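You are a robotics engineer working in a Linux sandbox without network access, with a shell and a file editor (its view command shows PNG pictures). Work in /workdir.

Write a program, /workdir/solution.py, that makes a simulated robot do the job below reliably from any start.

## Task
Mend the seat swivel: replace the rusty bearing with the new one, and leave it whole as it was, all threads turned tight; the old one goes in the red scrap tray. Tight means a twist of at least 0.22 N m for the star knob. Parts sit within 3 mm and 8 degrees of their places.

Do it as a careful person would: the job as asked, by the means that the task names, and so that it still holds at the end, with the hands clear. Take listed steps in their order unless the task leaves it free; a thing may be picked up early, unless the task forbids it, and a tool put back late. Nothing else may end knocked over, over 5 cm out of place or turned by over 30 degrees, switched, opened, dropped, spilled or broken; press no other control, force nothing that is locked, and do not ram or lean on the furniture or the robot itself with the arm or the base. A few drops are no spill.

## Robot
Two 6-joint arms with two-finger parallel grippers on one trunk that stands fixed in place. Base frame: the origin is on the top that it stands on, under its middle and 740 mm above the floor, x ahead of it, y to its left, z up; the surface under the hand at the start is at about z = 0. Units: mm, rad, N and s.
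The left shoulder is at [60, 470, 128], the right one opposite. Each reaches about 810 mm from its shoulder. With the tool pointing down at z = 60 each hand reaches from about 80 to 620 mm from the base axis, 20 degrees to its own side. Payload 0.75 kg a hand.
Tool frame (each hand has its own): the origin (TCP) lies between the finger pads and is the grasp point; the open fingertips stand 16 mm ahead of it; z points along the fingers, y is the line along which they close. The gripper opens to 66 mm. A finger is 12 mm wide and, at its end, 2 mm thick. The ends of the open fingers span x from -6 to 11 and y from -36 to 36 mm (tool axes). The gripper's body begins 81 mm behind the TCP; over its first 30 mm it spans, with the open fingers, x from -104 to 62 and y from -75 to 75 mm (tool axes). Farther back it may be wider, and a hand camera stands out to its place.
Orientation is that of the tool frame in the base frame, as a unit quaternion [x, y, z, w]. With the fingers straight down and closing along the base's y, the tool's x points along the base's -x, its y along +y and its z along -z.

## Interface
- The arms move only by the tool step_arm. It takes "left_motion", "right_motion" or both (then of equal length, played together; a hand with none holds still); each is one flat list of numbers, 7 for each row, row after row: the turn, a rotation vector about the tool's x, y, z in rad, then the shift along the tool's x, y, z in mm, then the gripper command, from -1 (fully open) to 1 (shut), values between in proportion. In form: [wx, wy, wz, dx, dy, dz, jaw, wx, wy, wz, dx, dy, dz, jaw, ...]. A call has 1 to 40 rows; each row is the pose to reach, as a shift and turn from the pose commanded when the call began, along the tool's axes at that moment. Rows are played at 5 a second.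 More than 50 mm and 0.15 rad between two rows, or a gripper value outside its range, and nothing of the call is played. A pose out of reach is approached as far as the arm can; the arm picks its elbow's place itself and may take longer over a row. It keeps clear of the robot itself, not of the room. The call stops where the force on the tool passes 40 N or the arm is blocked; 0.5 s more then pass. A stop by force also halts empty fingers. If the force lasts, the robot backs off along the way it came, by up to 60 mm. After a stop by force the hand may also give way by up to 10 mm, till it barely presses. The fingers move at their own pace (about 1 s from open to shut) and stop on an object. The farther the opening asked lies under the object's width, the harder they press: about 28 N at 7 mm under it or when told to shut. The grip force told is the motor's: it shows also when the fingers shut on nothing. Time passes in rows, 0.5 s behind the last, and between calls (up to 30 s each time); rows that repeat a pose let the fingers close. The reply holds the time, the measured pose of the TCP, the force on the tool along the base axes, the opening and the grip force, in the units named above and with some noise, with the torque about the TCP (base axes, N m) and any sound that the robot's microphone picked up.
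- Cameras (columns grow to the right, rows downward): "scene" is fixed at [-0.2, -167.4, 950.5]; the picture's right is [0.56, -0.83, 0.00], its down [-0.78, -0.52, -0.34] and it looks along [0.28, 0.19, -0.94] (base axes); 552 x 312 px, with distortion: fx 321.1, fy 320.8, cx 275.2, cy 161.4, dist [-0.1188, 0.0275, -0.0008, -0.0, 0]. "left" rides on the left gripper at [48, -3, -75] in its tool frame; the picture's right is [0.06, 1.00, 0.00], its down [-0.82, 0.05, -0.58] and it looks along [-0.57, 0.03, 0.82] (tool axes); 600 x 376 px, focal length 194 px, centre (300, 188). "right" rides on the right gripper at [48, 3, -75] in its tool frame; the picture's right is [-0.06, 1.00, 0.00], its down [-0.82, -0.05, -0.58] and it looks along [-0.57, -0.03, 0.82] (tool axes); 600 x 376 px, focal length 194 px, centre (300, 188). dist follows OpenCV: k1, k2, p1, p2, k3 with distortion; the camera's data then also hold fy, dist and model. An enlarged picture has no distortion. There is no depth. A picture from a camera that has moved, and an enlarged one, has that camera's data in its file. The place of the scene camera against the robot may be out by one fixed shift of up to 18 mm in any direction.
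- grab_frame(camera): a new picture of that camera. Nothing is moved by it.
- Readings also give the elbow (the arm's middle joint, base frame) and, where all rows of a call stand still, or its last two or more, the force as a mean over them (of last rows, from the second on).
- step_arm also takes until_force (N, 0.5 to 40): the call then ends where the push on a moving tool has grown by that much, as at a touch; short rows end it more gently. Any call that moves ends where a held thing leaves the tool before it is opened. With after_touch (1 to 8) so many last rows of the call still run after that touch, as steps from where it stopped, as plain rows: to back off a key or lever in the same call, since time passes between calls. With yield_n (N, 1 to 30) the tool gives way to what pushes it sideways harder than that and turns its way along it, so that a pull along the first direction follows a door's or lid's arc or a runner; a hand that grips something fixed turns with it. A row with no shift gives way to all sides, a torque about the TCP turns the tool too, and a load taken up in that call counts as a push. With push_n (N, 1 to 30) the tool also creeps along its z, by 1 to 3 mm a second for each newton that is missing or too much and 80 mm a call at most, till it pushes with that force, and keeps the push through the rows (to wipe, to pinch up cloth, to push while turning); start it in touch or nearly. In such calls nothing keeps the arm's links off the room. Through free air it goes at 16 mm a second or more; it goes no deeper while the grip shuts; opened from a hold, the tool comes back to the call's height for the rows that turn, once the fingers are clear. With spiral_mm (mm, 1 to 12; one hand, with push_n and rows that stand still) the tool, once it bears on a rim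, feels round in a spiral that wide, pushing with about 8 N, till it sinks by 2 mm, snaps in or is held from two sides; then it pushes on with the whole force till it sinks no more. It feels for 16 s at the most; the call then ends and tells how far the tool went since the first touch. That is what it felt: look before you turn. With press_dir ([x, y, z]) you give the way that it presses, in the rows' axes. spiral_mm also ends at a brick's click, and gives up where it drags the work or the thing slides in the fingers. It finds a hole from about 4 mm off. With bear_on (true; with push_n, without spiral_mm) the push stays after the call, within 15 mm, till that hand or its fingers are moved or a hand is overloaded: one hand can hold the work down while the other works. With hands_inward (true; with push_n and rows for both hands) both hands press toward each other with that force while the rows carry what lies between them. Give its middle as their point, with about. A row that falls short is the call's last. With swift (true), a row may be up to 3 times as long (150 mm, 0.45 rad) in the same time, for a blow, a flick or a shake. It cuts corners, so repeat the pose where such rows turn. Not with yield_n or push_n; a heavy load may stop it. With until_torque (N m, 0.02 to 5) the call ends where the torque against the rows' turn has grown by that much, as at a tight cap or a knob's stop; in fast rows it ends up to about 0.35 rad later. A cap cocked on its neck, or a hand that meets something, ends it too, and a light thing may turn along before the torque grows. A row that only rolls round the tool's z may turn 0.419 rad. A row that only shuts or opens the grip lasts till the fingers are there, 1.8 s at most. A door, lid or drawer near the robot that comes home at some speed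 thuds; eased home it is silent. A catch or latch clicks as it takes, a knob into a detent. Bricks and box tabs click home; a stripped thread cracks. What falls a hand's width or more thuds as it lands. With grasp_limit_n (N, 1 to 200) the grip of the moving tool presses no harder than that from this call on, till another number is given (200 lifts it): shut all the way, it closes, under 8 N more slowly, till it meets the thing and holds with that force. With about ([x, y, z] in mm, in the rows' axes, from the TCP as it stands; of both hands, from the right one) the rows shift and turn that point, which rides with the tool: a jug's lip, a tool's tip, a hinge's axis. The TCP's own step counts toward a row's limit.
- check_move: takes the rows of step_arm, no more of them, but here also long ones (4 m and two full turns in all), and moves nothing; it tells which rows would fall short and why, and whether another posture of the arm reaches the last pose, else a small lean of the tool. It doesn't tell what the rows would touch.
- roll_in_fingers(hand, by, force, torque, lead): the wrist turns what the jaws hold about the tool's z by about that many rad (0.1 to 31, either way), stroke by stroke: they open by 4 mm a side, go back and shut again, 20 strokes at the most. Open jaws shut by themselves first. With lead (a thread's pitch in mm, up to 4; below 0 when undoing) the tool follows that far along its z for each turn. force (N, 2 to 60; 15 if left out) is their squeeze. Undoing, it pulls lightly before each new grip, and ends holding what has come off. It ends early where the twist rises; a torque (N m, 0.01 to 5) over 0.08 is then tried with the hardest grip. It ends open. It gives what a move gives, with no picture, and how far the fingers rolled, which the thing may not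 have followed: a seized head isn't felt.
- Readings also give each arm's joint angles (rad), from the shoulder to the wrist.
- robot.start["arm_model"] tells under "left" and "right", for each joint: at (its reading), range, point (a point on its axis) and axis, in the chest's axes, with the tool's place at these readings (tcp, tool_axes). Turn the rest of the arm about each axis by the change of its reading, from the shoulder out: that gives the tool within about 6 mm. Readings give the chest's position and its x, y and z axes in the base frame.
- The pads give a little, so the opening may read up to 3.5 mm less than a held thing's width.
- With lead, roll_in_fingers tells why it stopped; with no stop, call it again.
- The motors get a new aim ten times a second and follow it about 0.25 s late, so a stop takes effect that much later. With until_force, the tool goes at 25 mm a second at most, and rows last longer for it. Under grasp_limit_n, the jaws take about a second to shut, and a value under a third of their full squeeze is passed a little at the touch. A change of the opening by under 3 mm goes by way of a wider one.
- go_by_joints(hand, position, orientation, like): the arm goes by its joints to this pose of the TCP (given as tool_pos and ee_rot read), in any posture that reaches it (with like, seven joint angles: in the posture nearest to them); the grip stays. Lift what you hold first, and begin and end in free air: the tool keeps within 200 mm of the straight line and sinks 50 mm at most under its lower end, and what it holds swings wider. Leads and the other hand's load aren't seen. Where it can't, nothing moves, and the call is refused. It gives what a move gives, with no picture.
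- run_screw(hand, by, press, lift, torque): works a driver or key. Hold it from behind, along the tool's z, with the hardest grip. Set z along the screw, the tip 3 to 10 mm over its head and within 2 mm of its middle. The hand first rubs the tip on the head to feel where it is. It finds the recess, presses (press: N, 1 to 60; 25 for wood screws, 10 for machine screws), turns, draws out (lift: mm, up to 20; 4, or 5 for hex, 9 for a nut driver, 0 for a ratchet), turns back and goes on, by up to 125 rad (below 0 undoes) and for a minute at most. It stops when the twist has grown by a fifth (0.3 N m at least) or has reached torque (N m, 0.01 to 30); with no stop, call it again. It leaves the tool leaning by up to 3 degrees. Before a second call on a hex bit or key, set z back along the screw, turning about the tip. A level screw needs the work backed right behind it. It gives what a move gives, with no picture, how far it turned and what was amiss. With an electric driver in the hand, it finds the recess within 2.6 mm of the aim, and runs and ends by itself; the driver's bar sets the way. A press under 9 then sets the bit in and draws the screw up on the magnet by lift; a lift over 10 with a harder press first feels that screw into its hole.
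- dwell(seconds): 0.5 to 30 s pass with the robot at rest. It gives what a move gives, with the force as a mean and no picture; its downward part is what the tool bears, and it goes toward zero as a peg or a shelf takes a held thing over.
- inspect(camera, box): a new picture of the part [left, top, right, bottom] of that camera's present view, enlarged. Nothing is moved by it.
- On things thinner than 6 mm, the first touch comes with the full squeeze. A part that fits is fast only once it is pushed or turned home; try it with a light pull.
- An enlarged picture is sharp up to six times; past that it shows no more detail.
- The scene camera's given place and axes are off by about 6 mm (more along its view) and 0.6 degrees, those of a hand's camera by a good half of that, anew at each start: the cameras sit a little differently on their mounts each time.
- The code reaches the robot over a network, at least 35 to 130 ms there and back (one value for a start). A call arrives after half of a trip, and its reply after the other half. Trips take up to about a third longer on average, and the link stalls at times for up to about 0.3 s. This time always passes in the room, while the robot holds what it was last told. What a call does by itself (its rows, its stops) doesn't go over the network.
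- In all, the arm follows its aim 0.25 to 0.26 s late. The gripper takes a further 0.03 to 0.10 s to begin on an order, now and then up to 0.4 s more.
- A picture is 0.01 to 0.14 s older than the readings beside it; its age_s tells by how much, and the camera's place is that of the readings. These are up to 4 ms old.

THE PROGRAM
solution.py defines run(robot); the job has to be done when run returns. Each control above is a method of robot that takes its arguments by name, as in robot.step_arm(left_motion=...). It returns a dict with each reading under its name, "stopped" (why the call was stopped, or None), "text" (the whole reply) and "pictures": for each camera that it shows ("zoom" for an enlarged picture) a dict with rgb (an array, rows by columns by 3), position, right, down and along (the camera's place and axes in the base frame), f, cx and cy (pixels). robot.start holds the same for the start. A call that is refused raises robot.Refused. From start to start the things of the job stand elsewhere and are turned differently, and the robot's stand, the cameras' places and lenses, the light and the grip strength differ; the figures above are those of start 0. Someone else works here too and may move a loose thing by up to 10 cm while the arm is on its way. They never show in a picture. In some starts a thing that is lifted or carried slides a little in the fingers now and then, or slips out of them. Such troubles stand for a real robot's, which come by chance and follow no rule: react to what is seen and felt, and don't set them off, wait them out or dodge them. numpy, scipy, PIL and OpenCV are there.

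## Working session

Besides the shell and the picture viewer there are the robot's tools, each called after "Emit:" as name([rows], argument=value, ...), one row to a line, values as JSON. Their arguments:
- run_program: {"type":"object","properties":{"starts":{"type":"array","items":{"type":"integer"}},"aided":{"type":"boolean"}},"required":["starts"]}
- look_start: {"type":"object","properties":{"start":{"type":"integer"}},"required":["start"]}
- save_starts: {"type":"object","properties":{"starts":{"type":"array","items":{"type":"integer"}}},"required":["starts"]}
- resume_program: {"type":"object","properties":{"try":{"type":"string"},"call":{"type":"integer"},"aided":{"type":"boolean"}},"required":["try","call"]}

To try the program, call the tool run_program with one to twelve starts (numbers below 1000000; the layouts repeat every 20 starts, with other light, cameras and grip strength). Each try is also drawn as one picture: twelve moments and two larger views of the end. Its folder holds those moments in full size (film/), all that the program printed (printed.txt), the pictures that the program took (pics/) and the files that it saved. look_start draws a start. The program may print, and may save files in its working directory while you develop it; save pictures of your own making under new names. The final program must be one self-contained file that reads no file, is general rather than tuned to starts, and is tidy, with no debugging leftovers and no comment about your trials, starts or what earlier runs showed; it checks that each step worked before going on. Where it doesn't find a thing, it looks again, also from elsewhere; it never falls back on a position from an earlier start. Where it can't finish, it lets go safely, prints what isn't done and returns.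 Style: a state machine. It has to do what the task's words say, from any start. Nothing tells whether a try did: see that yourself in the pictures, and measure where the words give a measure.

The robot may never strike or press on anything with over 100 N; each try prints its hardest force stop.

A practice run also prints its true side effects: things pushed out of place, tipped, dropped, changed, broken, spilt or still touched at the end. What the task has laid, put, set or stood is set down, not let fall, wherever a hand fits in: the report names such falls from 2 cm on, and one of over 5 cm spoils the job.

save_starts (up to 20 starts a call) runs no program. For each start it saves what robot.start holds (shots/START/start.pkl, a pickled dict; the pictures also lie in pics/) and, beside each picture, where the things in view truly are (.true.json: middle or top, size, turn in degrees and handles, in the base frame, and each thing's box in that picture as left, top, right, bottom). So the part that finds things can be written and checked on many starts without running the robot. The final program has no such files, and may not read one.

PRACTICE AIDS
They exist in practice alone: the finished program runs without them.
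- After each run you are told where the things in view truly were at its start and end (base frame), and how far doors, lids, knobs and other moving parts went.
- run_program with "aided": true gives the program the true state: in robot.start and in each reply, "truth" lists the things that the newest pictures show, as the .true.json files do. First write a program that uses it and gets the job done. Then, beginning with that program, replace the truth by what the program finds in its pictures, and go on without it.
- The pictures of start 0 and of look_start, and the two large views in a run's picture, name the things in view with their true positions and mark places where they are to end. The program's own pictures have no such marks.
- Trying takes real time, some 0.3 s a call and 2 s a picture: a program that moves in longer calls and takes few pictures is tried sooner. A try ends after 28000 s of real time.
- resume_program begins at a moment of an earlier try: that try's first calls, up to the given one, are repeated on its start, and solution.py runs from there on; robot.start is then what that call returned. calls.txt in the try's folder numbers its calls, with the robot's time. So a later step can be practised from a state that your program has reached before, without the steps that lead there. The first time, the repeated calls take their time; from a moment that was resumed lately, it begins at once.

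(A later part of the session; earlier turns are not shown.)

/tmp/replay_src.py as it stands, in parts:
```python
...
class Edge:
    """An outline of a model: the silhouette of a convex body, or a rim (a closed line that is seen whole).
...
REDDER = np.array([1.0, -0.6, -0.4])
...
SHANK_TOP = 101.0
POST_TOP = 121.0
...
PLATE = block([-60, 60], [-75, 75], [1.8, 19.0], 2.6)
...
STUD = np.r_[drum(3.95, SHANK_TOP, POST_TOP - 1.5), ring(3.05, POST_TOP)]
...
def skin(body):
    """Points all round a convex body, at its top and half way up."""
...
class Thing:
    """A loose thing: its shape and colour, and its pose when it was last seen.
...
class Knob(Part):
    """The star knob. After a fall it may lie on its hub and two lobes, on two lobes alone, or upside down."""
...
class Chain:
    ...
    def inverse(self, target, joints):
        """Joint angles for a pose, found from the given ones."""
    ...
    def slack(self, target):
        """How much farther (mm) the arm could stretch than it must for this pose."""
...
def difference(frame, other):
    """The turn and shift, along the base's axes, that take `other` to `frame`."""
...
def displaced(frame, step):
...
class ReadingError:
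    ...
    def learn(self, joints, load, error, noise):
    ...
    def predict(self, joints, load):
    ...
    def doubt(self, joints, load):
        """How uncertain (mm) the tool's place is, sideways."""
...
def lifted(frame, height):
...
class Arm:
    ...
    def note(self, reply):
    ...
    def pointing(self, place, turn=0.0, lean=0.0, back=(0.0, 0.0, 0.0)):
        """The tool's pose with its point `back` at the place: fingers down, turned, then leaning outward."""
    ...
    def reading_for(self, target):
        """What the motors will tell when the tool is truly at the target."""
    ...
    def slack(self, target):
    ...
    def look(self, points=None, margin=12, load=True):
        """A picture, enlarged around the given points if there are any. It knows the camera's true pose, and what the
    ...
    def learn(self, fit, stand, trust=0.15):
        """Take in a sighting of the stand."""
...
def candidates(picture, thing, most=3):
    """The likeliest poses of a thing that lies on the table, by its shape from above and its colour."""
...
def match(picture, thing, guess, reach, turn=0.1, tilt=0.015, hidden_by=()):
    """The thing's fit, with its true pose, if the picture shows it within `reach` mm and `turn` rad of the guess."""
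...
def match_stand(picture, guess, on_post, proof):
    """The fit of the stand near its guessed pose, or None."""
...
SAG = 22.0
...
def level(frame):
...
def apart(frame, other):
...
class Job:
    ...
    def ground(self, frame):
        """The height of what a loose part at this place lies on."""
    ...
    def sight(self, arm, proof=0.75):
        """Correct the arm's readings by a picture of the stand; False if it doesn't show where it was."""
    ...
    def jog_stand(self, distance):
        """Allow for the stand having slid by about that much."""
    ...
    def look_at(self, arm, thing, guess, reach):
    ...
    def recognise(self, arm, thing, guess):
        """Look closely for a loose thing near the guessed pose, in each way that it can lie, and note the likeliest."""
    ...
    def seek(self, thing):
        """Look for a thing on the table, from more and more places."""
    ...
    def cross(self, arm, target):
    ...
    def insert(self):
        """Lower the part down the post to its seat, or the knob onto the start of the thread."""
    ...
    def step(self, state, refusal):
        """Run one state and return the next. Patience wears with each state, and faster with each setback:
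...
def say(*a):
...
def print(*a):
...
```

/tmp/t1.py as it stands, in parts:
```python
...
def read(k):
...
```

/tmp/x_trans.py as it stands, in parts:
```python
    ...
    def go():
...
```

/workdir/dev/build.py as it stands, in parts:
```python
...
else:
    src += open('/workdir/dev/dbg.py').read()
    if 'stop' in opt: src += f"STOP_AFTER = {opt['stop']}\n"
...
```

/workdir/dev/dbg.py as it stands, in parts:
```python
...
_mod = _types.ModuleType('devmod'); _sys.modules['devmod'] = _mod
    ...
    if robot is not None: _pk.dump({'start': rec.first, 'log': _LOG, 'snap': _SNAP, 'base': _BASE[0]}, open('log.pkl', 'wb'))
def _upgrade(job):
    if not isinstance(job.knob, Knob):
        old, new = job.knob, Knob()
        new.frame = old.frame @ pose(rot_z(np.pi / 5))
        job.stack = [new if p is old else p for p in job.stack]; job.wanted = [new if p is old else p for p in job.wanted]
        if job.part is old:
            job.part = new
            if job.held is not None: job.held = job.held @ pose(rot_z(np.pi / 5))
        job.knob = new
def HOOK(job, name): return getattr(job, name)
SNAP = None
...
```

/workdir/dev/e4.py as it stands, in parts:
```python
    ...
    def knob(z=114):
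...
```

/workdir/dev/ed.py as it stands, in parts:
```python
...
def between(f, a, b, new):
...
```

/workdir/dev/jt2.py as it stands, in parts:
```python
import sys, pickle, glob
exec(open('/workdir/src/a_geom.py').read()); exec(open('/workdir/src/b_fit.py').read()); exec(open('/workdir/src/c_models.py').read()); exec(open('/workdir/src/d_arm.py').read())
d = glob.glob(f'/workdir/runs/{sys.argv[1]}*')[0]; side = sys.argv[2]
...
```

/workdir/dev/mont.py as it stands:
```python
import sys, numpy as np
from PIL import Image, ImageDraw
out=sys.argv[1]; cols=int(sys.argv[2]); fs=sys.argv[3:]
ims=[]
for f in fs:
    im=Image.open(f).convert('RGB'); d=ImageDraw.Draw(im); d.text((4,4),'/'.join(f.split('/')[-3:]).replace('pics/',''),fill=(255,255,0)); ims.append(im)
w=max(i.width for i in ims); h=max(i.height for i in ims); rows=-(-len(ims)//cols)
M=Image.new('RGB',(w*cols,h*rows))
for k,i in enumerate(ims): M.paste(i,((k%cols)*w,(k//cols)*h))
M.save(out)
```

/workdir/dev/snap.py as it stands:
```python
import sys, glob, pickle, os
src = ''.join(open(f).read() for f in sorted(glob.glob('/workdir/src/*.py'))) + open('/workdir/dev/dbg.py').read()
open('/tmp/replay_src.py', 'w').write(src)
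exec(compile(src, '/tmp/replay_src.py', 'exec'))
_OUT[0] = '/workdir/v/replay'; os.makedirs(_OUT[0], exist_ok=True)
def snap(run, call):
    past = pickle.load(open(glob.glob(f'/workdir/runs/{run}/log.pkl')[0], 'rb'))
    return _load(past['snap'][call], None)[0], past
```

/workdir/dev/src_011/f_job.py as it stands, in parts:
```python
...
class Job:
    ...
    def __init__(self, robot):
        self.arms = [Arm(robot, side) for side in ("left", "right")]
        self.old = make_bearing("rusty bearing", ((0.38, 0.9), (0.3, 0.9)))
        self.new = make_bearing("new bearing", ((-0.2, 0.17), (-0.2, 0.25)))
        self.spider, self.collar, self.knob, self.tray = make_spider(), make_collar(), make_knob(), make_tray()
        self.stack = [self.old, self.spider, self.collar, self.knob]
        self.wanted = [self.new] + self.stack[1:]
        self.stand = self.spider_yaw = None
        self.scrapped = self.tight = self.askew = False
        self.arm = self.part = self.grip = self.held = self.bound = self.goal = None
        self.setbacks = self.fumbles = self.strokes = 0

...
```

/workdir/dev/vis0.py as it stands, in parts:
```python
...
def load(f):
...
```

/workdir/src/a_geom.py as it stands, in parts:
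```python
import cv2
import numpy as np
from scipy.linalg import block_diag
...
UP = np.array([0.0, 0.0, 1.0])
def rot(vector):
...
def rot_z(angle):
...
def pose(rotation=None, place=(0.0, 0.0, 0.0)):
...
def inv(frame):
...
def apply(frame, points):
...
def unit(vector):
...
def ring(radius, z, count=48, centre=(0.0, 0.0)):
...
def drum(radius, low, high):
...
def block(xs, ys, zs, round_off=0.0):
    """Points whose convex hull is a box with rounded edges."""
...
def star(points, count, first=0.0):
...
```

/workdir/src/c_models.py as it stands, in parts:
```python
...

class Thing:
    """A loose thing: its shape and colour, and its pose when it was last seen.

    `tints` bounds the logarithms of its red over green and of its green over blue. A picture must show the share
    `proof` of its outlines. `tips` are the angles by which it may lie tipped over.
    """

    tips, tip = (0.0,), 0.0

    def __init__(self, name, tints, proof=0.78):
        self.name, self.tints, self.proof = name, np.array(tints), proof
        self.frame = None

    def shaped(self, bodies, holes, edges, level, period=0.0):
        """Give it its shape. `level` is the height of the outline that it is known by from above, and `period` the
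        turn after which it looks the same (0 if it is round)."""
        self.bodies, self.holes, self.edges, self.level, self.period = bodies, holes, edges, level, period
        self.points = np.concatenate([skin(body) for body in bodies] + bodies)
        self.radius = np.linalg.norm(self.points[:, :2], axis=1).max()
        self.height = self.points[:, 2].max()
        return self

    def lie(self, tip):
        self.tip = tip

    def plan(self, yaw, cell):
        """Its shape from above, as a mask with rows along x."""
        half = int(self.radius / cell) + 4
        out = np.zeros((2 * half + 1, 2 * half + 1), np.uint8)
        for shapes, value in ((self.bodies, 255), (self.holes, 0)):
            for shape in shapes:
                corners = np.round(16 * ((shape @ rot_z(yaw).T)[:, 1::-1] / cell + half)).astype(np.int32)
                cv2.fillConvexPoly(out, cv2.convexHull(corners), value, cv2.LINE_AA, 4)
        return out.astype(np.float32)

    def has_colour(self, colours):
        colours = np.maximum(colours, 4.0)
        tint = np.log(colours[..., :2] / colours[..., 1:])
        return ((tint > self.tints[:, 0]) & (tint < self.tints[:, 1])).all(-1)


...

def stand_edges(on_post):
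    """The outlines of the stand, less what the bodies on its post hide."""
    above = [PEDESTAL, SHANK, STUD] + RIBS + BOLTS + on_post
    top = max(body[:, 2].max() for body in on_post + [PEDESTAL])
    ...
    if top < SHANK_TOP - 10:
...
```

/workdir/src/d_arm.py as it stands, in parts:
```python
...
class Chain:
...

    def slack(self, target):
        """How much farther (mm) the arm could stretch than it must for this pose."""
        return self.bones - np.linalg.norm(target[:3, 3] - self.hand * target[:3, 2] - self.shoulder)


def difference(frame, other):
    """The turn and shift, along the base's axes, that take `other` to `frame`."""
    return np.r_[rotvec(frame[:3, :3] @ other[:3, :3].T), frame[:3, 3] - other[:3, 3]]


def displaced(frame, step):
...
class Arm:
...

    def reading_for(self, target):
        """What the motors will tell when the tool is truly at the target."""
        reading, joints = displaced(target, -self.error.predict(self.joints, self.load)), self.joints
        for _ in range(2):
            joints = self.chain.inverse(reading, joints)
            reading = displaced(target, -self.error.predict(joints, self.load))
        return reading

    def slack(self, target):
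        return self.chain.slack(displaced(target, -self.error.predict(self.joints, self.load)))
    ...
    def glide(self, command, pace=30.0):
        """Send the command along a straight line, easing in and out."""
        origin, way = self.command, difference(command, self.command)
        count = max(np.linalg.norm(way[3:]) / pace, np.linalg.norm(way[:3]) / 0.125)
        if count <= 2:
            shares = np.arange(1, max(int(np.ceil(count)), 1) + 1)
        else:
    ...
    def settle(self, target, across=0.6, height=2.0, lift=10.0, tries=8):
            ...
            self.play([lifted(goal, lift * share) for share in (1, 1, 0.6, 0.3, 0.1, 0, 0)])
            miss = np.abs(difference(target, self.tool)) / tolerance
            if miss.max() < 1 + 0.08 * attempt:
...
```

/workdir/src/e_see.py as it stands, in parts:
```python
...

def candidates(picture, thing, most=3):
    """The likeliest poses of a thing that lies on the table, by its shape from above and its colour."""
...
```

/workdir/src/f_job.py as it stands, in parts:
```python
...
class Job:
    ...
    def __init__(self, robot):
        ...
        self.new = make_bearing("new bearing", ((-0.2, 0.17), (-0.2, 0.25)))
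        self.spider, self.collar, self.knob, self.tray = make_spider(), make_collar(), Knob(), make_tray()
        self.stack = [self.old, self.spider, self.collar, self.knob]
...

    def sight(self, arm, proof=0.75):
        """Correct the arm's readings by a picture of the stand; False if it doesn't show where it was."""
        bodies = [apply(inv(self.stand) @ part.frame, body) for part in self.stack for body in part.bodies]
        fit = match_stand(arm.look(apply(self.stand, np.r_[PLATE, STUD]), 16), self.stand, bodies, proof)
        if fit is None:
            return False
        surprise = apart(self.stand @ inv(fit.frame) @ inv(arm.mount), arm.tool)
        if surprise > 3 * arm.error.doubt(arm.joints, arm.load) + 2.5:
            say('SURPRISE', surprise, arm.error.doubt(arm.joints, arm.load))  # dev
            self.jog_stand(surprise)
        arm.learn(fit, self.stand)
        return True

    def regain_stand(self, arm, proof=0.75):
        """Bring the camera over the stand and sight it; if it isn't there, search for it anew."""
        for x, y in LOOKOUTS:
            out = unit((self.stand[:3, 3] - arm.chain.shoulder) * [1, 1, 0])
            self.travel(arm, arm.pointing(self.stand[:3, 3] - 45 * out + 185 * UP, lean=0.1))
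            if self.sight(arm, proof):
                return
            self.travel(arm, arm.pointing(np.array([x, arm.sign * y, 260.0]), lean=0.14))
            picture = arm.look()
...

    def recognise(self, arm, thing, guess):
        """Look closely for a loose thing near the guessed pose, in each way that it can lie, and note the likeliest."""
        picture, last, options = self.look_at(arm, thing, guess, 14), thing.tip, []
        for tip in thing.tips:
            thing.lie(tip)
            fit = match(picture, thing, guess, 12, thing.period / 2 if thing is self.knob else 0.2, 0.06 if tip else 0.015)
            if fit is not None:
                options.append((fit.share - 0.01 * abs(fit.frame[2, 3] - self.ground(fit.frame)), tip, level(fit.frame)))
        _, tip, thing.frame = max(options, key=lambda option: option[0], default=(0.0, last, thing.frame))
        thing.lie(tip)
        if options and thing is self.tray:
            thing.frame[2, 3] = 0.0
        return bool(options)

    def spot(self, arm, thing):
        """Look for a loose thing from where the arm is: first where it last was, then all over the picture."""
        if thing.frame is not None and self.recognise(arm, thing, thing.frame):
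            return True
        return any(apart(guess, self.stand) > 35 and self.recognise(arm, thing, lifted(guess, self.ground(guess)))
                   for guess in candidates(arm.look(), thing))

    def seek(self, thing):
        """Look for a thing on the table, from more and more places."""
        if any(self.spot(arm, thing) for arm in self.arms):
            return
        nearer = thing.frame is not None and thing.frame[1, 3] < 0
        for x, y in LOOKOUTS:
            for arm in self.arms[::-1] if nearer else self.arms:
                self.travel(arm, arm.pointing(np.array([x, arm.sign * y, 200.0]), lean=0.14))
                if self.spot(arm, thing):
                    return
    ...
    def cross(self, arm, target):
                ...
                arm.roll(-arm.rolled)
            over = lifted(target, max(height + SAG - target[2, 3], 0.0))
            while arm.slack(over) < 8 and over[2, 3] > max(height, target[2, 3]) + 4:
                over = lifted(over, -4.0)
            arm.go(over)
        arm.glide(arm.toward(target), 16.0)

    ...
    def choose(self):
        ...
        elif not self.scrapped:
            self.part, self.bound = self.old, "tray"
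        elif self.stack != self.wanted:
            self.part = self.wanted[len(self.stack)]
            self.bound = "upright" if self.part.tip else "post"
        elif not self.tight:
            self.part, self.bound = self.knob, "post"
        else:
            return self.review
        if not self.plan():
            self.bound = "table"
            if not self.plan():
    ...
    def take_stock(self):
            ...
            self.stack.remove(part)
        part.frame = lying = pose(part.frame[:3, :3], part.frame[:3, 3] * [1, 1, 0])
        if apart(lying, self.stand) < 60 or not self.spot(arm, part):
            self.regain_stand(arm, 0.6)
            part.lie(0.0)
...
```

```bash
cd /workdir && grep -E "EXP|>>" runs/017_start11/say.txt | cut -c1-200
```

```text
[34] EXP A0 19.4 [323.2 -57.8 188.6] [ 1.07  0.52  0.96 -0.17  1.72  0.11] [7.01 7.63 1.47] [  8.34 -14.41   4.53]
[34] EXP A0 20.6 [323.3 -57.7 188.7] [ 1.07  0.52  0.96 -0.17  1.72  0.11] [7.05 7.47 1.43] [  7.87 -14.6    4.43]
[34] EXP A0 21.7 [323.4 -57.6 188.8] [ 1.07  0.52  0.96 -0.17  1.72  0.11] [7.05 7.72 1.58] [  8.68 -14.7    4.56]
[34] EXP A0 22.8 [323.4 -57.6 188.8] [ 1.07  0.52  0.96 -0.17  1.72  0.11] [6.87 7.65 1.37] [  8.41 -13.99   5.11]
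[34] EXP A0 23.9 [323.5 -57.5 188.9] [ 1.07  0.52  0.96 -0.17  1.72  0.11] [7.03 7.67 1.38] [  8.49 -14.47   4.63]
[34] EXP A0 25.1 [323.5 -57.4 188.9] [ 1.07  0.52  0.96 -0.17  1.72  0.11] [7.06 7.76 1.44] [  8.85 -14.66   4.6 ]
[34] EXP A0 26.2 [323.6 -57.4 188.9] [ 1.07  0.52  0.96 -0.17  1.72  0.11] [6.83 7.66 1.45] [  8.47 -13.91   4.86]
[49] EXP B 28.7 [342.8 -26.4 186.6] [ 1.07  0.73  0.61 -0.17  1.86  0.1 ] [7.31 7.   2.72] [  7.91 -15.97   3.87]
[49] EXP B 29.8 [342.8 -26.4 186.4] [ 1.07  0.73  0.61 -0.17  1.86  0.1 ] [7.16 7.05 2.73] [  7.84 -15.36   4.18]
[49] EXP B 30.9 [342.8 -26.5 186.3] [ 1.07  0.73  0.61 -0.17  1.86  0.1 ] [7.16 7.14 2.78] [  8.13 -15.31   4.15]
[49] EXP B 32.1 [342.8 -26.5 186.2] [ 1.07  0.73  0.61 -0.17  1.86  0.1 ] [7.17 7.1  2.7 ] [  7.93 -15.42   3.78]
[49] EXP B 33.2 [342.9 -26.5 186.1] [ 1.07  0.73  0.61 -0.17  1.86  0.1 ] [7.24 7.22 2.72] [  8.14 -15.7    3.94]
[49] EXP B 34.3 [343.  -26.7 186. ] [ 1.06  0.73  0.61 -0.17  1.86  0.1 ] [7.1  7.12 2.59] [  8.11 -14.96   4.25]
[49] EXP B 35.5 [343.  -26.7 185.8] [ 1.06  0.73  0.61 -0.17  1.86  0.1 ] [7.64 7.19 2.64] [  8.4  -16.81   3.58]
[64] EXP C 37.8 [349.4 -13.2 169.5] [ 1.06  0.95  0.24 -0.18  2.03  0.08] [9.42 5.9  3.25] [16.36 -2.17 25.2 ]
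[64] EXP C 38.9 [350.4 -11.7 167.5] [ 1.06  0.95  0.24 -0.18  2.02  0.08] [7.62 6.47 3.06] [  8.76 -13.28   7.81]
[64] EXP C 40.1 [350.8 -11.8 164.7] [ 1.06  0.95  0.25 -0.17  2.02  0.09] [7.31 6.55 2.78] [  6.17 -16.71   3.24]
[64] EXP C 41.2 [350.8 -11.8 164.9] [ 1.06  0.95  0.25 -0.17  2.02  0.09] [7.26 6.72 2.8 ] [  6.56 -16.97   3.47]
[64] EXP C 42.3 [350.8 -11.9 165.1] [ 1.06  0.95  0.25 -0.17  2.02  0.09] [7.12 6.8  2.73] [  6.79 -16.49   3.53]
[64] EXP C 43.4 [350.8 -12.  165.4] [ 1.06  0.95  0.25 -0.17  2.02  0.09] [7.45 6.64 2.93] [  6.42 -17.22   3.69]
[64] EXP C 44.5 [350.9 -12.1 165.6] [ 1.06  0.95  0.25 -0.17  2.02  0.09] [7.28 6.83 2.87] [  6.84 -16.69   3.52]
[79] EXP A1 47.3 [325.1 -59.9 196.1] [ 1.06  0.52  0.94 -0.17  1.74  0.11] [5.68 7.87 1.86] [-12.62 -49.07 -34.44]
[79] EXP A1 48.4 [324.3 -61.5 194.8] [ 1.06  0.52  0.94 -0.17  1.74  0.11] [5.96 7.71 1.63] [ -3.74 -32.92 -19.71]
[79] EXP A1 49.6 [324.8 -60.2 196.3] [ 1.06  0.52  0.94 -0.17  1.74  0.11] [6.79 7.57 1.71] [  8.5  -13.47   5.38]
[79] EXP A1 50.7 [324.8 -60.1 196.4] [ 1.06  0.52  0.94 -0.17  1.74  0.11] [6.84 7.49 1.7 ] [  8.13 -14.08   5.41]
[79] EXP A1 51.8 [324.8 -60.  196.5] [ 1.06  0.52  0.94 -0.17  1.74  0.11] [6.95 7.55 1.75] [  8.46 -14.26   4.57]
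[79] EXP A1 53.0 [324.8 -60.  196.4] [ 1.06  0.52  0.94 -0.17  1.74  0.11] [6.99 7.57 1.68] [  8.4  -14.3    4.91]
[79] EXP A1 54.1 [324.8 -59.9 196.4] [ 1.06  0.52  0.94 -0.17  1.74  0.11] [6.89 7.54 1.67] [  8.3  -14.08   5.05]
[94] EXP Cslow 59.0 [351.6 -12.8 164.6] [ 1.06  0.93  0.3  -0.17  1.99  0.09] [10.27  5.7   2.97] [17.29 -0.9  32.55]
[94] EXP Cslow 60.2 [352.  -12.3 164.8] [ 1.06  0.92  0.31 -0.17  1.99  0.09] [7.58 6.67 2.45] [  3.99 -20.33   2.  ]
[94] EXP Cslow 61.3 [352.  -12.4 164.7] [ 1.06  0.92  0.31 -0.17  1.99  0.09] [7.37 6.71 2.46] [  4.05 -19.96   1.55]
[94] EXP Cslow 62.4 [352.  -12.5 164.9] [ 1.06  0.92  0.31 -0.17  1.99  0.09] [7.56 6.88 2.45] [  4.48 -20.33   2.  ]
[94] EXP Cslow 63.5 [352.1 -12.5 165.1] [ 1.06  0.92  0.31 -0.17  1.99  0.09] [7.58 6.79 2.45] [  4.14 -20.42   1.77]
[94] EXP Cslow 64.7 [352.  -12.5 165.4] [ 1.06  0.92  0.32 -0.17  1.98  0.09] [7.59 6.73 2.46] [  4.14 -20.43   1.52]
[94] EXP Cslow 65.8 [352.  -12.6 165.6] [ 1.06  0.92  0.32 -0.17  1.98  0.09] [7.51 6.68 2.45] [  3.87 -20.53   1.32]
[109] EXP far 69.4 [ 270.6 -129.5  223.1] [ 1.1   0.19  1.35 -0.17  1.68  0.14] [5.15 7.6  1.87] [-16.88 -57.18 -51.14]
[109] EXP far 70.5 [ 270.4 -129.8  223. ] [ 1.1   0.19  1.35 -0.17  1.68  0.14] [6.63 7.8  0.94] [ -0.21 -22.94   3.92]
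[109] EXP far 71.6 [ 271.2 -128.6  225.2] [ 1.1   0.19  1.34 -0.17  1.68  0.14] [6.67 7.6  0.95] [  1.12 -17.7    9.98]
[109] EXP far 72.8 [ 271.2 -128.5  225.6] [ 1.1   0.19  1.34 -0.17  1.68  0.14] [6.61 7.58 0.92] [  1.2  -17.22   9.93]
[109] EXP far 73.9 [ 271.  -128.7  226. ] [ 1.1   0.19  1.34 -0.17  1.68  0.14] [6.81 7.67 1.06] [  1.59 -18.05   9.78]
[109] EXP far 75.0 [ 271.  -128.6  226.4] [ 1.1   0.19  1.34 -0.17  1.68  0.14] [6.85 7.7  1.  ] [  1.72 -18.     9.85]
[109] EXP far 76.1 [ 271.2 -128.4  226.7] [ 1.1   0.19  1.34 -0.17  1.68  0.14] [6.86 7.95 1.06] [  2.78 -18.68   9.67]
```

```bash
cd /workdir && cat > /tmp/t3.py <<'E'
import pickle,glob,re,numpy as np
for f in sorted(glob.glob('runs/0*_start*/say.txt')):
    txt=open(f).read().split('\n'); st=''
    for i,l in enumerate(txt):
        if 'STATE' in l: st=l
        if 'left the tool' in l:
            n=int(l[1:l.index(']')])
            past=pickle.load(open(f.replace('say.txt','log.pkl'),'rb')); k=n-past['base']-1
            side='left' if 'left_motion' in past['log'][k][1] else 'right'
            prev=[r for nm,kw,r in past['log'][:k] if nm=='step_arm'][-1]
            print(f[5:-8], st[:60], '|', l[l.index('stopped'):][:18], prev[side+'_tool_pos'], '->', past['log'][k][2][side+'_tool_pos'], 'thud' in l)
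E
python /tmp/t3.py; python dev/mont.py v/m.png 3 $(ls runs/016_start37/f0{165,174,176}_*.jpg) $(ls runs/016_start37/pics/*.png | sed -n '36,44p')
```

```text
011_start1 [247] STATE carry new bearing post left t 333.5 | stopped in row 9 ( [428.4, 154.4, 42.7] -> [431.3, 152.8, 124.6] False
011_start1 [373] STATE carry brass collar post right t 480.3 | stopped in row 11  [166.4, -88.6, 42.2] -> [167.1, -86.0, 139.1] False
011_start17 [379] STATE lift star knob post right t 492.5 | stopped in row 5 ( [235.1, -162.5, 25.0] -> [230.7, -167.4, 42.3] False
011_start9 [158] STATE carry brass collar table right t 213.9 | stopped in row 9 ( [349.0, -15.2, 150.9] -> [212.2, -76.9, 161.6] False
012_start12 [396] STATE carry star knob post right t 552.6 | stopped in row 10  [227.9, -264.7, 50.2] -> [230.2, -263.6, 130.0] False
012_start4 [255] STATE lay rusty bearing table left t 347.2 | stopped in row 8 ( [178.1, 86.8, 94.6] -> [180.0, 84.3, 41.1] False
012_start4 [714] STATE lay rusty bearing table left t 918.5 | stopped in row 5 ( [202.3, 82.5, 41.6] -> [201.7, 83.9, 34.1] False
012_start4 [810] STATE lay rusty bearing table left t 1043.4 | stopped in row 8 ( [198.2, 89.3, 94.1] -> [199.6, 84.0, 40.3] False
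012_start4 [1046] STATE lift rusty bearing table left t 1340.6 | stopped in row 5 ( [219.7, 105.0, 19.7] -> [216.9, 110.0, 34.8] False
012_start4 [1760] STATE lay rusty bearing table left t 2205.6 | stopped in row 8 ( [219.2, 108.9, 94.3] -> [222.8, 104.5, 39.6] False
012_start4 [2032] STATE lay rusty bearing table left t 2537.0 | stopped in row 8 ( [218.8, 109.3, 94.6] -> [222.0, 104.2, 39.9] False
012_start4 [2636] STATE carry rusty bearing table left t 3271.7 | stopped in row 6 ( [214.7, 110.0, 45.3] -> [220.8, 108.5, 96.6] False
012_start9 [239] STATE lift rusty bearing table right t 335.2 | stopped in row 5 ( [105.6, -242.1, 20.4] -> [104.0, -246.2, 41.0] False
012_start9 [409] STATE lift rusty bearing table right t 534.1 | stopped in row 5 ( [105.7, -241.8, 20.2] -> [103.9, -245.9, 42.3] False
012_start9 [720] STATE lift rusty bearing table right t 891.8 | stopped in row 5 ( [106.2, -239.3, 20.4] -> [105.1, -244.4, 41.5] False
012_start9 [987] STATE carry rusty bearing table right t 1197.9 | stopped in row 6 ( [104.4, -245.5, 47.0] -> [103.4, -243.3, 100.0] False
012_start9 [2139] STATE lift rusty bearing table right t 2502.4 | stopped in row 2 ( [104.7, -246.5, 40.7] -> [104.2, -245.4, 46.4] False
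013_start12 [446] STATE line_up star knob post right t 682.2 | stopped in row 7 ( [350.1, -14.2, 145.1] -> [370.2, -27.0, 141.8] False
016_start28 [349] STATE carry brass collar post left t 485.2 | stopped in row 10  [168.5, 4.6, 46.0] -> [169.5, 3.3, 130.6] False
016_start37 [160] STATE carry brass collar table right t 237.2 | stopped in row 12  [345.5, -11.0, 152.9] -> [258.6, -267.3, 169.4] True
```

View /workdir/v/m.png

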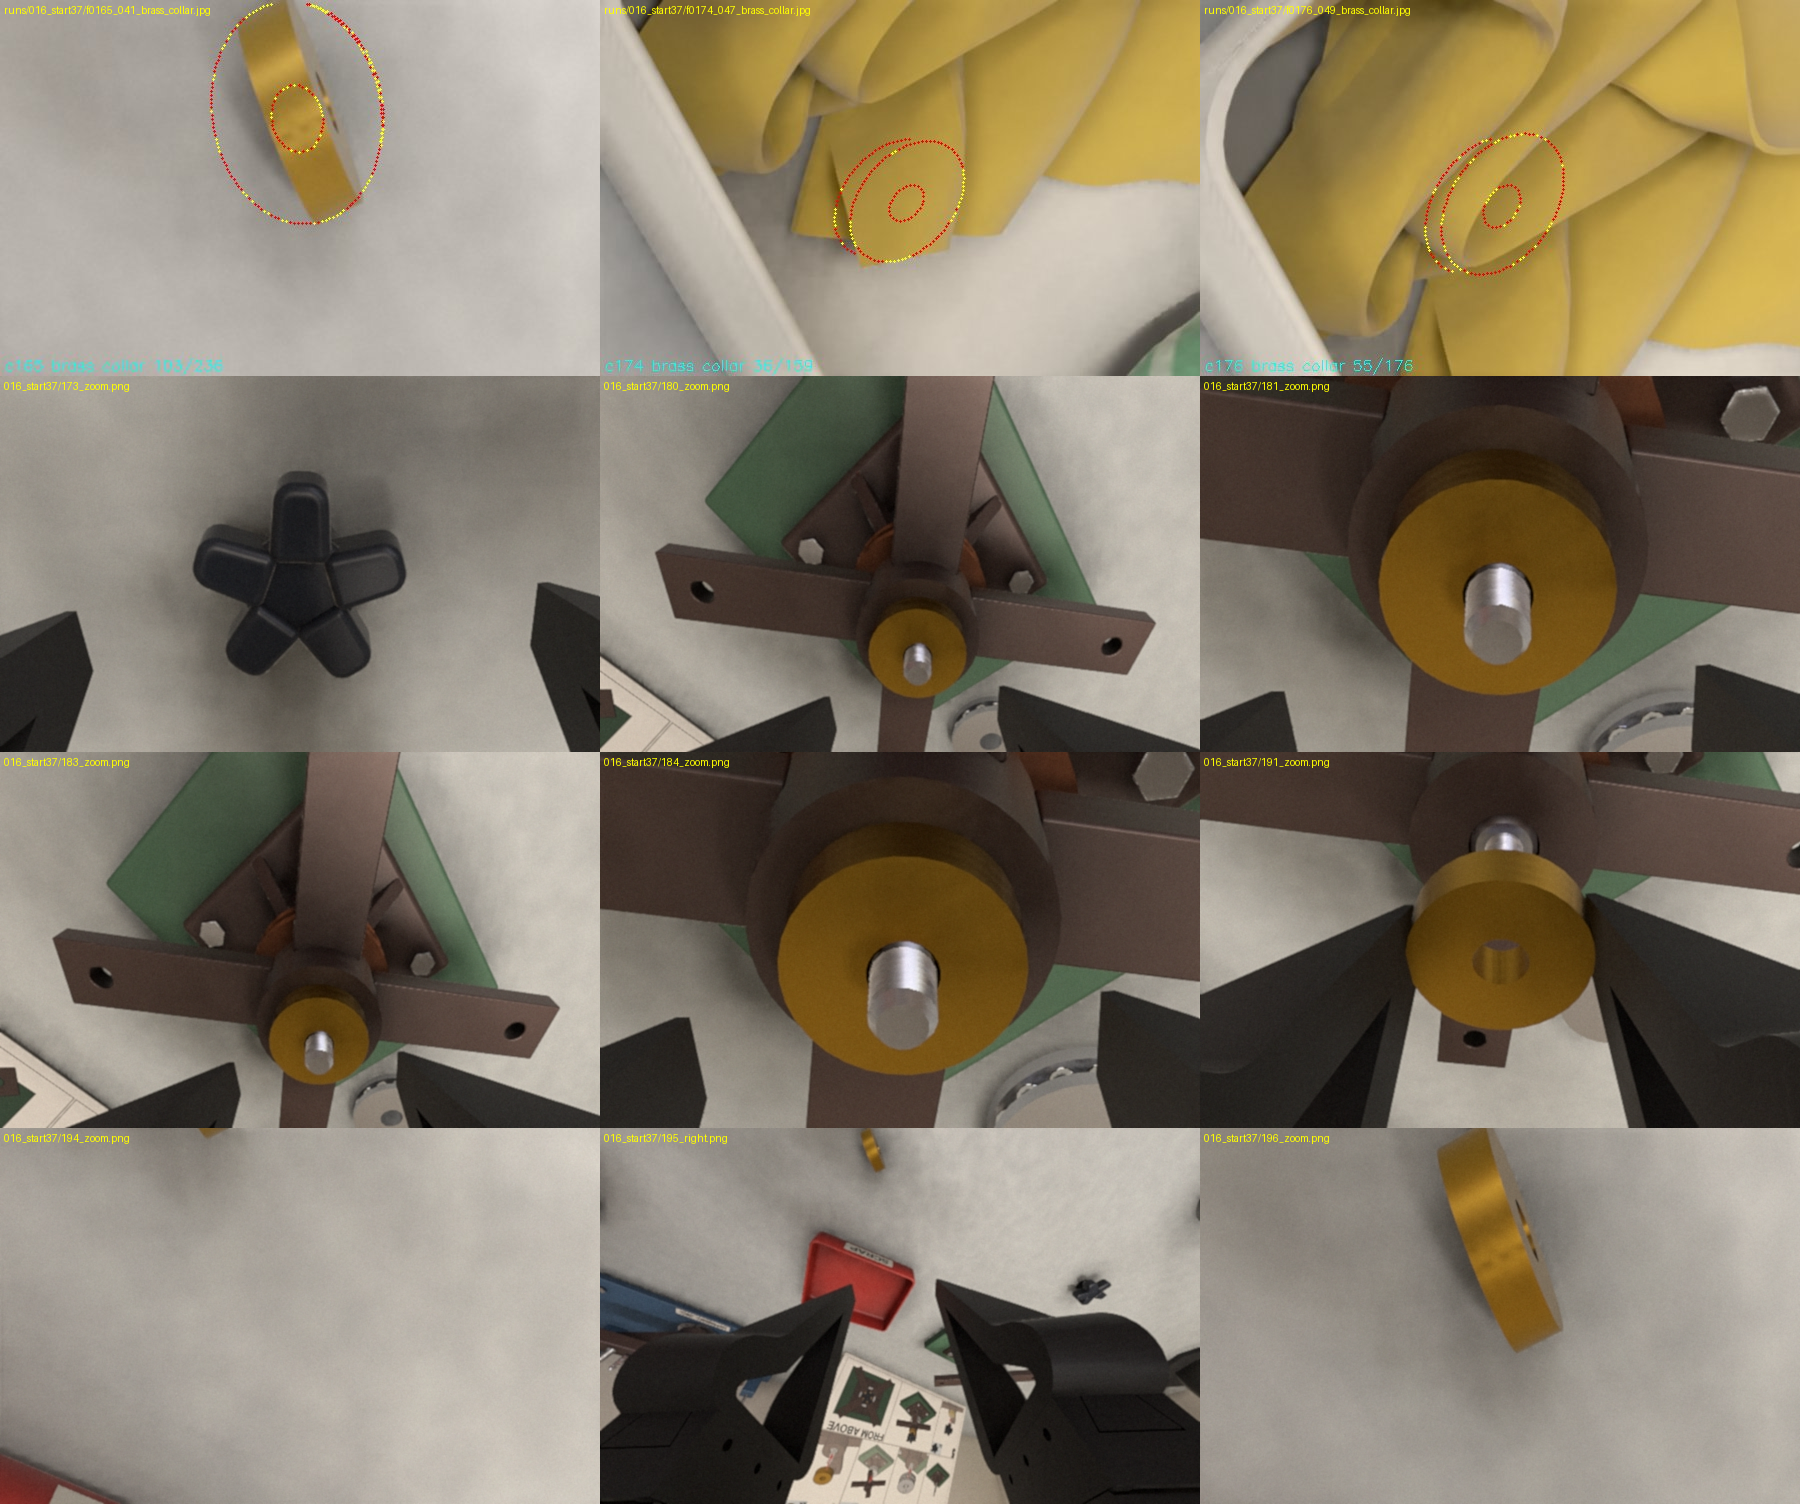

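```bash
cd /workdir && sed -n 272,322p src/f_job.py; cat dev/ed.py; cp -r src dev/src_016
```

```text
        if self.bound == "post" and part is self.spider:
            goals = [(20.0 * (k > 0), self.seat(part, self.spider_yaw + k * np.pi / 2)) for k in range(4)]
        else:
            sideways = part.tip or lean_of(inv(held)) > STEEP
            turns = [np.copysign(np.pi / 2, arm.turn_of(tool))] if sideways else [0.0, -0.5, 0.5, -1.0, 1.0]
            yaw = yaw_of(inv(held)) + np.pi
            goals = [(2.0 * rank, pose(rot_z(arm.heading(place) + turn - yaw), place))
                     for rank, place in enumerate(places) for turn in turns]
        return min(((cost + self.strain(arm, goal @ inv(held), obstacles), goal) for cost, goal in goals),
                   key=lambda option: option[0], default=(np.inf, None))

    def plan(self):
        """Choose the arm and its grip for the part, to suit both where it is and where it is bound."""
        part, options = self.part, []
        obstacles = self.obstacles(part)
        carried = part.frame @ part.righting if self.bound == "upright" else part.frame
        for arm in self.arms:
            places, turns, step = self.places(arm), span(1.5, 0.5), min(part.period, np.pi)
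            if step:
                turns = wrap(yaw_of(part.frame) - arm.heading(part.frame[:3, 3]), step) + step * span(1, 1)
            for lean in part.leans:
                for turn in turns:
                    tool = grip_pose(arm, part, part.frame, turn, lean)
                    strain = 20 * abs(lean) + self.strain(arm, tool, obstacles) - 0.02 * arm.slack(tool)
                    if strain < 100:
                        strain += 20 * abs(lean) * (not part.tip) + 2 * (arm is not self.arm)
                        strain += self.aim(arm, tool, inv(tool) @ carried, places if part.tip else places[:2])[0]
                        options.append((strain, arm, inv(part.frame) @ tool))
        strain, self.arm, self.grip = min(options, key=lambda option: option[0], default=(np.inf, self.arm, None))
        say('plan', part.name, self.bound, 'strain', round(strain, 1), self.arm and self.arm.side, self.grip is not None and (round(lean_of(self.grip), 2), round(self.arm.turn_of(part.frame @ self.grip), 2)))  # dev
        return strain < 100

    # ---- states

    def survey(self):
        """Find the stand with both hand cameras; it is the mark that all places are reckoned from."""
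        views = []
        for arm in self.arms:
            for (x, y), proof in zip(LOOKOUTS, (0.9, 0.85, 0.75, 0.7)):
                if arm.calibrate(proof):
                    picture = arm.look()
                    fit = find_stand(picture)
                    show('find stand', picture, fit)  # dev
                    if fit.found:
                        break
                arm.go(arm.pointing(np.array([x, arm.sign * max(y, 200.0), 290.0])))
            else:
                raise Trouble("the stand is not to be seen")
            seen = picture.camera @ fit.frame
            upright = rot_z(yaw_of(seen)) @ seen[:3, :3].T
            views.append((fit, arm.read[:3, 3] + upright @ (seen - arm.read)[:3, 3], yaw_of(seen)))
C,D,E,F,B='/workdir/src/c_models.py','/workdir/src/d_arm.py','/workdir/src/e_see.py','/workdir/src/f_job.py','/workdir/src/b_fit.py'
def sub(f, a, b, n=1):
    s=open(f).read(); assert s.count(a)>=1, (f,a); assert n==0 or s.count(a)==n,(f,a,s.count(a)); open(f,'w').write(s.replace(a,b))
def between(f, a, b, new):
    s=open(f).read(); i=s.index(a); j=s.index(b,i+1) if b else len(s); open(f,'w').write(s[:i]+new+s[j:])
```

```bash
cd /workdir && cat > /tmp/e1.py <<'E'
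import sys; sys.path.insert(0,'dev'); from ed import *
sub('/workdir/src/a_geom.py', "import cv2\n", "from copy import copy\n\nimport cv2\n")
between(C, 'class Thing:', 'def stand_edges', '''class Thing:
    """A loose thing: its colour and shape, and its pose when it was last seen.

    `tints` bounds the logarithms of its red over green and of its green over blue. A picture must show the share
    `proof` of its outlines.
    """

    def __init__(self, name, tints, shape, proof=0.78):
        self.name, self.tints, self.proof = name, np.array(tints), proof
        self.frame, self.tip, self.fallen = None, 0.0, False
        self.take_shape(*shape)

    def take_shape(self, bodies, holes, edges, level, period):
        """`level` is the height of the outline that it is known by from above, and `period` the turn after which it
        looks the same (0 if it is round)."""
        self.bodies, self.holes, self.edges, self.level, self.period = bodies, holes, edges, level, period
        self.points = np.concatenate([skin(body) for body in bodies] + bodies)
        self.radius = np.linalg.norm(self.points[:, :2], axis=1).max()
        self.height = self.points[:, 2].max()

    def forms(self):
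        """The thing in each way that it may lie."""
        return [self]

    def plan(self, yaw, cell):
        """Its shape from above, as a mask with rows along x."""
        half = int(self.radius / cell) + 4
        out = np.zeros((2 * half + 1, 2 * half + 1), np.uint8)
        for shapes, value in ((self.bodies, 255), (self.holes, 0)):
            for shape in shapes:
                corners = np.round(16 * ((shape @ rot_z(yaw).T)[:, 1::-1] / cell + half)).astype(np.int32)
                cv2.fillConvexPoly(out, cv2.convexHull(corners), value, cv2.LINE_AA, 4)
        return out.astype(np.float32)

    def has_colour(self, colours):
        colours = np.maximum(colours, 4.0)
        tint = np.log(colours[..., :2] / colours[..., 1:])
        return ((tint > self.tints[:, 0]) & (tint < self.tints[:, 1])).all(-1)


class Part(Thing):
    """A part of the swivel. It belongs on the post at the height `seat`, and is a close fit from the height `entry` down.

    The fingers pinch it `pinch` above its underside, where it is `width` wide, leaning by one of `leans` to gain
    reach; `load` is about its weight (kg). Once it has fallen it may lie tipped by one of the angles `falls`, and is
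    then pinched at its point `waist`.
    """

    def __init__(self, name, tints, shape, seat, entry, pinch, width, load, leans=(0.14, 0.25, 0.36), falls=(), waist=None):
        super().__init__(name, tints, shape)
        self.seat, self.entry, self.pinch, self.width, self.load = seat, entry, pinch, width, load
        self.leans, self.falls, self.waist = leans, falls, waist
        self.upright = shape, pinch, leans, self.proof
        self.next_tip, self.righting = 0.0, np.eye(4)

    def forms(self):
        return [copy(self).lie(tip) for tip in (0.0,) + self.falls * self.fallen]

    def placed(self, tip):
        """The upright part's pose when it lies tipped like this, with its waist over the origin."""
        turn, points = rot([0.0, tip, 0.0]), np.concatenate(self.upright[0][0])
        return pose(turn, (-(turn @ self.waist)[0] if tip else 0.0, 0.0, -(points @ turn[2]).min()))

    def lie(self, tip):
        """Take the shape and grip that it has when tipped like this, and work out the swing that rights it a step."""
        shape, self.pinch, self.leans, self.proof = self.upright
        self.tip, self.next_tip = tip, np.pi / 2 if tip == np.pi else 0.0
        if tip:
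            placed, swing = self.placed(tip), tip - self.next_tip
            bodies = [apply(placed, body) for body in shape[0]]
            rims = [Edge(apply(placed, rim), None, 4) for rim in KNOB_UNDERSIDE if tip == np.pi]
            shape = bodies, [], silhouette(bodies) + rims, 20.0, 2 * np.pi if shape[-1] else np.pi
            self.pinch, self.proof = max(apply(placed, self.waist)[2], 12.0), 0.7
            self.leans = 0.0, 0.555 * swing, -0.445 * swing
            self.righting = placed @ inv(self.placed(self.next_tip))
        self.take_shape(*shape)
        return self


def silhouette(bodies):
    return [Edge(body, None, 5, [other for other in bodies if other is not body]) for body in bodies]


def make_knob():
    """The star knob. After a fall it may lie on its hub and two lobes, on two lobes alone, or upside down."""
    quarter = np.linspace(0, np.pi / 2, 4)
    lobe = []
    for z, way in ((13.97, -1), (22.52, 1)):
        for slope in quarter:
            radius, height = 2.27 + 1.53 * np.cos(slope), z + way * 1.53 * np.sin(slope)
            lobe += [[16.84 + radius * np.cos(turn), 1.19 + radius * np.sin(turn), height] for turn in quarter]
            lobe.append([0.0, 2.28 + radius, height])
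    bodies = star(np.r_[lobe, np.multiply(lobe, [1, -1, 1])], 5, np.pi) + [drum(8.8, 0, 15)]
    return Part("star knob", ((-0.35, 0.15), (-0.4, 0.15)), (bodies, [], silhouette(bodies), 20.0, 2 * np.pi / 5),
                seat=109.5, entry=POST_TOP, pinch=13.0, width=39.5, load=0.05,
                leans=(0.0,), falls=(0.96, np.pi / 2, np.pi), waist=(-4.0, 0.0, 17.0))


def make_disc(name, tints, width, height, bore, **handling):
    """A disc with a bore. After a fall it may stand on its edge."""
    body, hole = drum(width / 2, 0, height), ring(bore, height)
    edges = [Edge(ring(width / 2, height, 96), None, 4), Edge(hole, None, 4), Edge(body, None, 4, side=-1)]
    return Part(name, tints, ([body], [hole], edges, height, 0.0), width=width,
                falls=(np.pi / 2,), waist=(0.0, 0.0, height / 2), **handling)


def make_bearing(name, tints):
    return make_disc(name, tints, 52.0, 16.0, 7.6, seat=56.0, entry=SHANK_TOP, pinch=10.0, load=0.3)


def make_collar():
    tints = ((-0.25, 0.6), (0.3, 3.0))
    return make_disc("brass collar", tints, 30.0, 9.0, 4.53, seat=SHANK_TOP, entry=POST_TOP, pinch=7.8, load=0.05)


def make_spider():
    hub, bore = drum(20, 0, 28), ring(7.57, 28)
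    arms = star(block([10, 85], [-10.95, 10.95], [2, 11.93], 0.5), 4, np.pi / 4)
    holes = star(ring(3.57, 11.93, 24, (73, 0)), 4, np.pi / 4)
    edges = [Edge(ring(20, 28, 96), None, 3), Edge(bore, None, 3)] + [Edge(line, None, 4, [hub]) for line in arms + holes]
    return Part("spider", ((0.06, 0.5), (-0.15, 0.35)), ([hub] + arms, [bore] + holes, edges, 12.0, np.pi / 2),
                seat=72.0, entry=SHANK_TOP, pinch=20.0, width=40.0, load=0.4)


def make_tray():
    body = block([-65, 65], [-55, 55], [0, 30], 3.0)
    return Thing("scrap tray", ((0.5, 3.0), (-0.4, 0.36)), ([body], [], [Edge(body, REDDER, 12)], 25.0, np.pi), 0.66)


''')
sub(C, "TRUNK = ", "KNOB_UNDERSIDE = [ring(8.8, 0), ring(4.0, 0)]\nTRUNK = ")
sub(F, "make_collar(), Knob(), make_tray()", "make_collar(), make_knob(), make_tray()")
between(F, "    def recognise(", "    def seek(", '''    def recognise(self, arm, thing, guess):
        """Look closely for a loose thing near the guessed pose, in each way that it may lie, and note the likeliest."""
        picture, best = self.look_at(arm, thing, guess, 14), -np.inf
        for form in thing.forms():
            turn = form.period / 2 if thing.fallen or thing is self.knob else 0.2
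            fit = match(picture, form, guess, 12, turn, 0.06 if form.tip else 0.015) if best < 0.9 else None
            if fit is None:
                continue
            merit = fit.share - 0.01 * abs(fit.frame[2, 3] - self.ground(fit.frame))
            if merit > best:
                best, thing.frame = merit, level(fit.frame)
                if thing is self.tray:
                    thing.frame[2, 3] = 0.0
                else:
                    thing.lie(form.tip)
        return best > -np.inf

    def spot(self, arm, thing):
        """Look for a loose thing from where the arm is: first where it last was, then all over the picture."""
        if thing.frame is not None and self.recognise(arm, thing, thing.frame):
            return True
        picture, tried = arm.look(), []
        for guess in (guess for form in thing.forms() for guess in candidates(picture, form, 2 if form.tip else 3)):
            if apart(guess, self.stand) > 35 and all(apart(guess, other) > 10 for other in tried):
                tried.append(guess)
                if self.recognise(arm, thing, lifted(guess, self.ground(guess))):
                    return True
        return False

''')
sub(E, "def candidates(picture, thing, most=3):", "def candidates(picture, thing, most):")
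sub(F, '''            self.part, self.bound = self.old, "tray"
        elif self.stack != self.wanted:
            self.part = self.wanted[len(self.stack)]
            self.bound = "upright" if self.part.tip else "post"
        elif not self.tight:
            self.part, self.bound = self.knob, "post"
        else:
            return self.review
''', '''            self.part, self.bound = self.old, "tray"
        elif self.stack != self.wanted:
            self.part, self.bound = self.wanted[len(self.stack)], "post"
        elif not self.tight:
            self.part, self.bound = self.knob, "post"
        else:
            return self.review
        if self.part.tip:
            self.bound = "upright"
''')
sub(F, '''        part.frame = lying = pose(part.frame[:3, :3], part.frame[:3, 3] * [1, 1, 0])
''', '''        part.frame = lying = pose(part.frame[:3, :3], part.frame[:3, 3] * [1, 1, 0])
        part.fallen = True
''')
# the elbow
between(D, "    def reading_for(", "    def slack(self, target):\n        return self.chain.slack(displaced", '''    def reading_for(self, target):
        """What the motors will tell when the tool is truly at the target, or as near to it as the elbow allows."""
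        reading, joints = displaced(target, -self.error.predict(self.joints, self.load)), self.joints
        for _ in range(2):
            joints = self.chain.inverse(reading, joints)
            reading = displaced(target, -self.error.predict(joints, self.load))
        return self.chain.unstretched(reading, np.interp(target[2, 3], (140.0, 160.0), (12.0, 24.0)))

''')
sub(D, '''        return self.bones - np.linalg.norm(target[:3, 3] - self.hand * target[:3, 2] - self.shoulder)
''', '''        return self.bones - np.linalg.norm(target[:3, 3] - self.hand * target[:3, 2] - self.shoulder)

    def unstretched(self, target, spare):
        """The pose, leant outward if need be to leave that much slack: a straight elbow makes the readings unsteady."""
        lever = self.hand * np.cross(target[:3, 2], unit(target[:3, 3] - self.hand * target[:3, 2] - self.shoulder))
        lean = np.clip((spare - self.slack(target)) / np.linalg.norm(lever), 0.0, 0.25)
        return displaced(target, np.r_[lean * unit(lever), 0.0, 0.0, 0.0])
''')
sub(D, '''            miss = np.abs(difference(target, self.tool)) / tolerance''', '''            miss = np.abs(difference(self.reading_for(target), self.read)) / tolerance''')
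sub(D, '''        """Send the command along a straight line, easing in and out."""
        origin, way = self.command, difference(command, self.command)
        count = max(np.linalg.norm(way[3:]) / pace, np.linalg.norm(way[:3]) / 0.125)
''', '''        """Send the command along a straight line, easing in and out; an elbow that is nearly straight bends slowly."""
        origin, way = self.command, difference(command, self.command)
        slacks = self.chain.slack(origin), self.chain.slack(command)
        bend = abs(slacks[0] - slacks[1]) / np.interp(min(slacks), (10.0, 25.0, 50.0), (3.0, 8.0, 30.0))
        count = max(np.linalg.norm(way[3:]) / pace, np.linalg.norm(way[:3]) / 0.125, bend)
''')
sub(F, '''            over = lifted(target, max(height + SAG - target[2, 3], 0.0))
            while arm.slack(over) < 8 and over[2, 3] > max(height, target[2, 3]) + 4:
                over = lifted(over, -4.0)
            arm.go(over)
''', '''            arm.go(lifted(target, max(height + SAG - target[2, 3], 0.0)))
''')
between(F, "    def sight(", "    def regain_stand", '''    def sight(self, arm, proof=0.75):
        """Correct the arm's readings by a picture of the stand; False if it doesn't show where it was.
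        A surprising picture is believed only after the arm has had time to come to rest."""
        bodies = [apply(inv(self.stand) @ part.frame, body) for part in self.stack for body in part.bodies]
        for rested in (False, True):
            if rested:
                arm.note(arm.robot.dwell(seconds=3.0))
            fit = match_stand(arm.look(apply(self.stand, np.r_[PLATE, STUD]), 16), self.stand, bodies, proof)
            if fit is None:
                continue
            surprise = np.linalg.norm((self.stand @ inv(fit.frame) @ inv(arm.mount) - arm.tool)[:3, 3])
            if surprise > 3 * arm.error.doubt(arm.joints, arm.load) + 3.0:
                say('SURPRISE', surprise, arm.error.doubt(arm.joints, arm.load))  # dev
                if not rested:
                    continue
                self.jog_stand(surprise)
            arm.learn(fit, self.stand)
            return True
        return False

''')
between('/workdir/dev/dbg.py', "def _upgrade", "def HOOK", '''class Knob: pass
Knob.__module__ = 'devmod'; _mod.Knob = Knob
def _upgrade(job):
    if hasattr(job.old, 'fallen'): return
    new = dict(old=make_bearing(job.old.name, job.old.tints), new=make_bearing(job.new.name, job.new.tints), spider=make_spider(), collar=make_collar(), knob=make_knob(), tray=make_tray())
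    swap = {id(getattr(job, k)): v for k, v in new.items()}
    for k, v in new.items():
        v.frame = getattr(job, k).frame
    job.stack = [swap[id(p)] for p in job.stack]; job.wanted = [swap[id(p)] for p in job.wanted]
    if job.part is not None: job.part = swap[id(job.part)]
    for k, v in new.items(): setattr(job, k, v)
''')
E
python /tmp/e1.py && python dev/build.py dev stop=6 resume=016_start37:161 && cat > /tmp/t4.py <<'E'
exec(open('dev/snap.py').read())
job,past=snap('016_start11',19); _upgrade(job)
a=job.arms[1]
for z in (123,140,150,160,200):
    t=a.pointing(job.stand[:3,3]+z*UP); r=a.reading_for(t)
    print(z, a.slack(t), a.chain.slack(r), a.chain.inverse(r,a.joints))
E
python /tmp/t4.py
```

```text
1755 lines
[0] 123 17.231396538779677 12.693487320812324 [ 1.05  0.85  0.61 -0.17  1.75  0.09]
[0] 140 11.695069290909942 12.027964559811721 [ 1.05  0.82  0.59 -0.17  1.76  0.1 ]
[0] 150 8.236448646011013 18.231710435369223 [ 1.05  0.75  0.69 -0.17  1.68  0.12]
[0] 160 4.631389628420266 24.667571556617418 [ 1.06  0.69  0.77 -0.16  1.6   0.13]
[0] 200 -11.200339619095871 26.156701284920928 [ 1.06  0.61  0.79 -0.17  1.57  0.11]
```

```bash
cd /workdir && python - <<'E'
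import sys; sys.path.insert(0,'dev'); from ed import *
sub(D, "(140.0, 160.0), (12.0, 24.0)", "(140.0, 160.0), (7.0, 15.0)")
sub(D, "(10.0, 25.0, 50.0), (3.0, 8.0, 30.0)", "(5.0, 15.0, 40.0), (2.5, 9.0, 30.0)")
E
python /tmp/t4.py; python dev/build.py dev stop=6 resume=016_start37:161
```

```text
[0] 123 17.231396538779677 12.693487320812324 [ 1.05  0.85  0.61 -0.17  1.75  0.09]
[0] 140 11.695069290909942 7.000076856632518 [ 1.05  0.87  0.5  -0.17  1.83  0.09]
[0] 150 8.236448646011013 11.06795018604464 [ 1.05  0.81  0.58 -0.17  1.77  0.11]
[0] 160 4.631389628420266 15.286316040745987 [ 1.06  0.76  0.65 -0.16  1.71  0.12]
[0] 200 -11.200339619095871 16.385473013237174 [ 1.06  0.67  0.66 -0.17  1.67  0.1 ]
1755 lines
```

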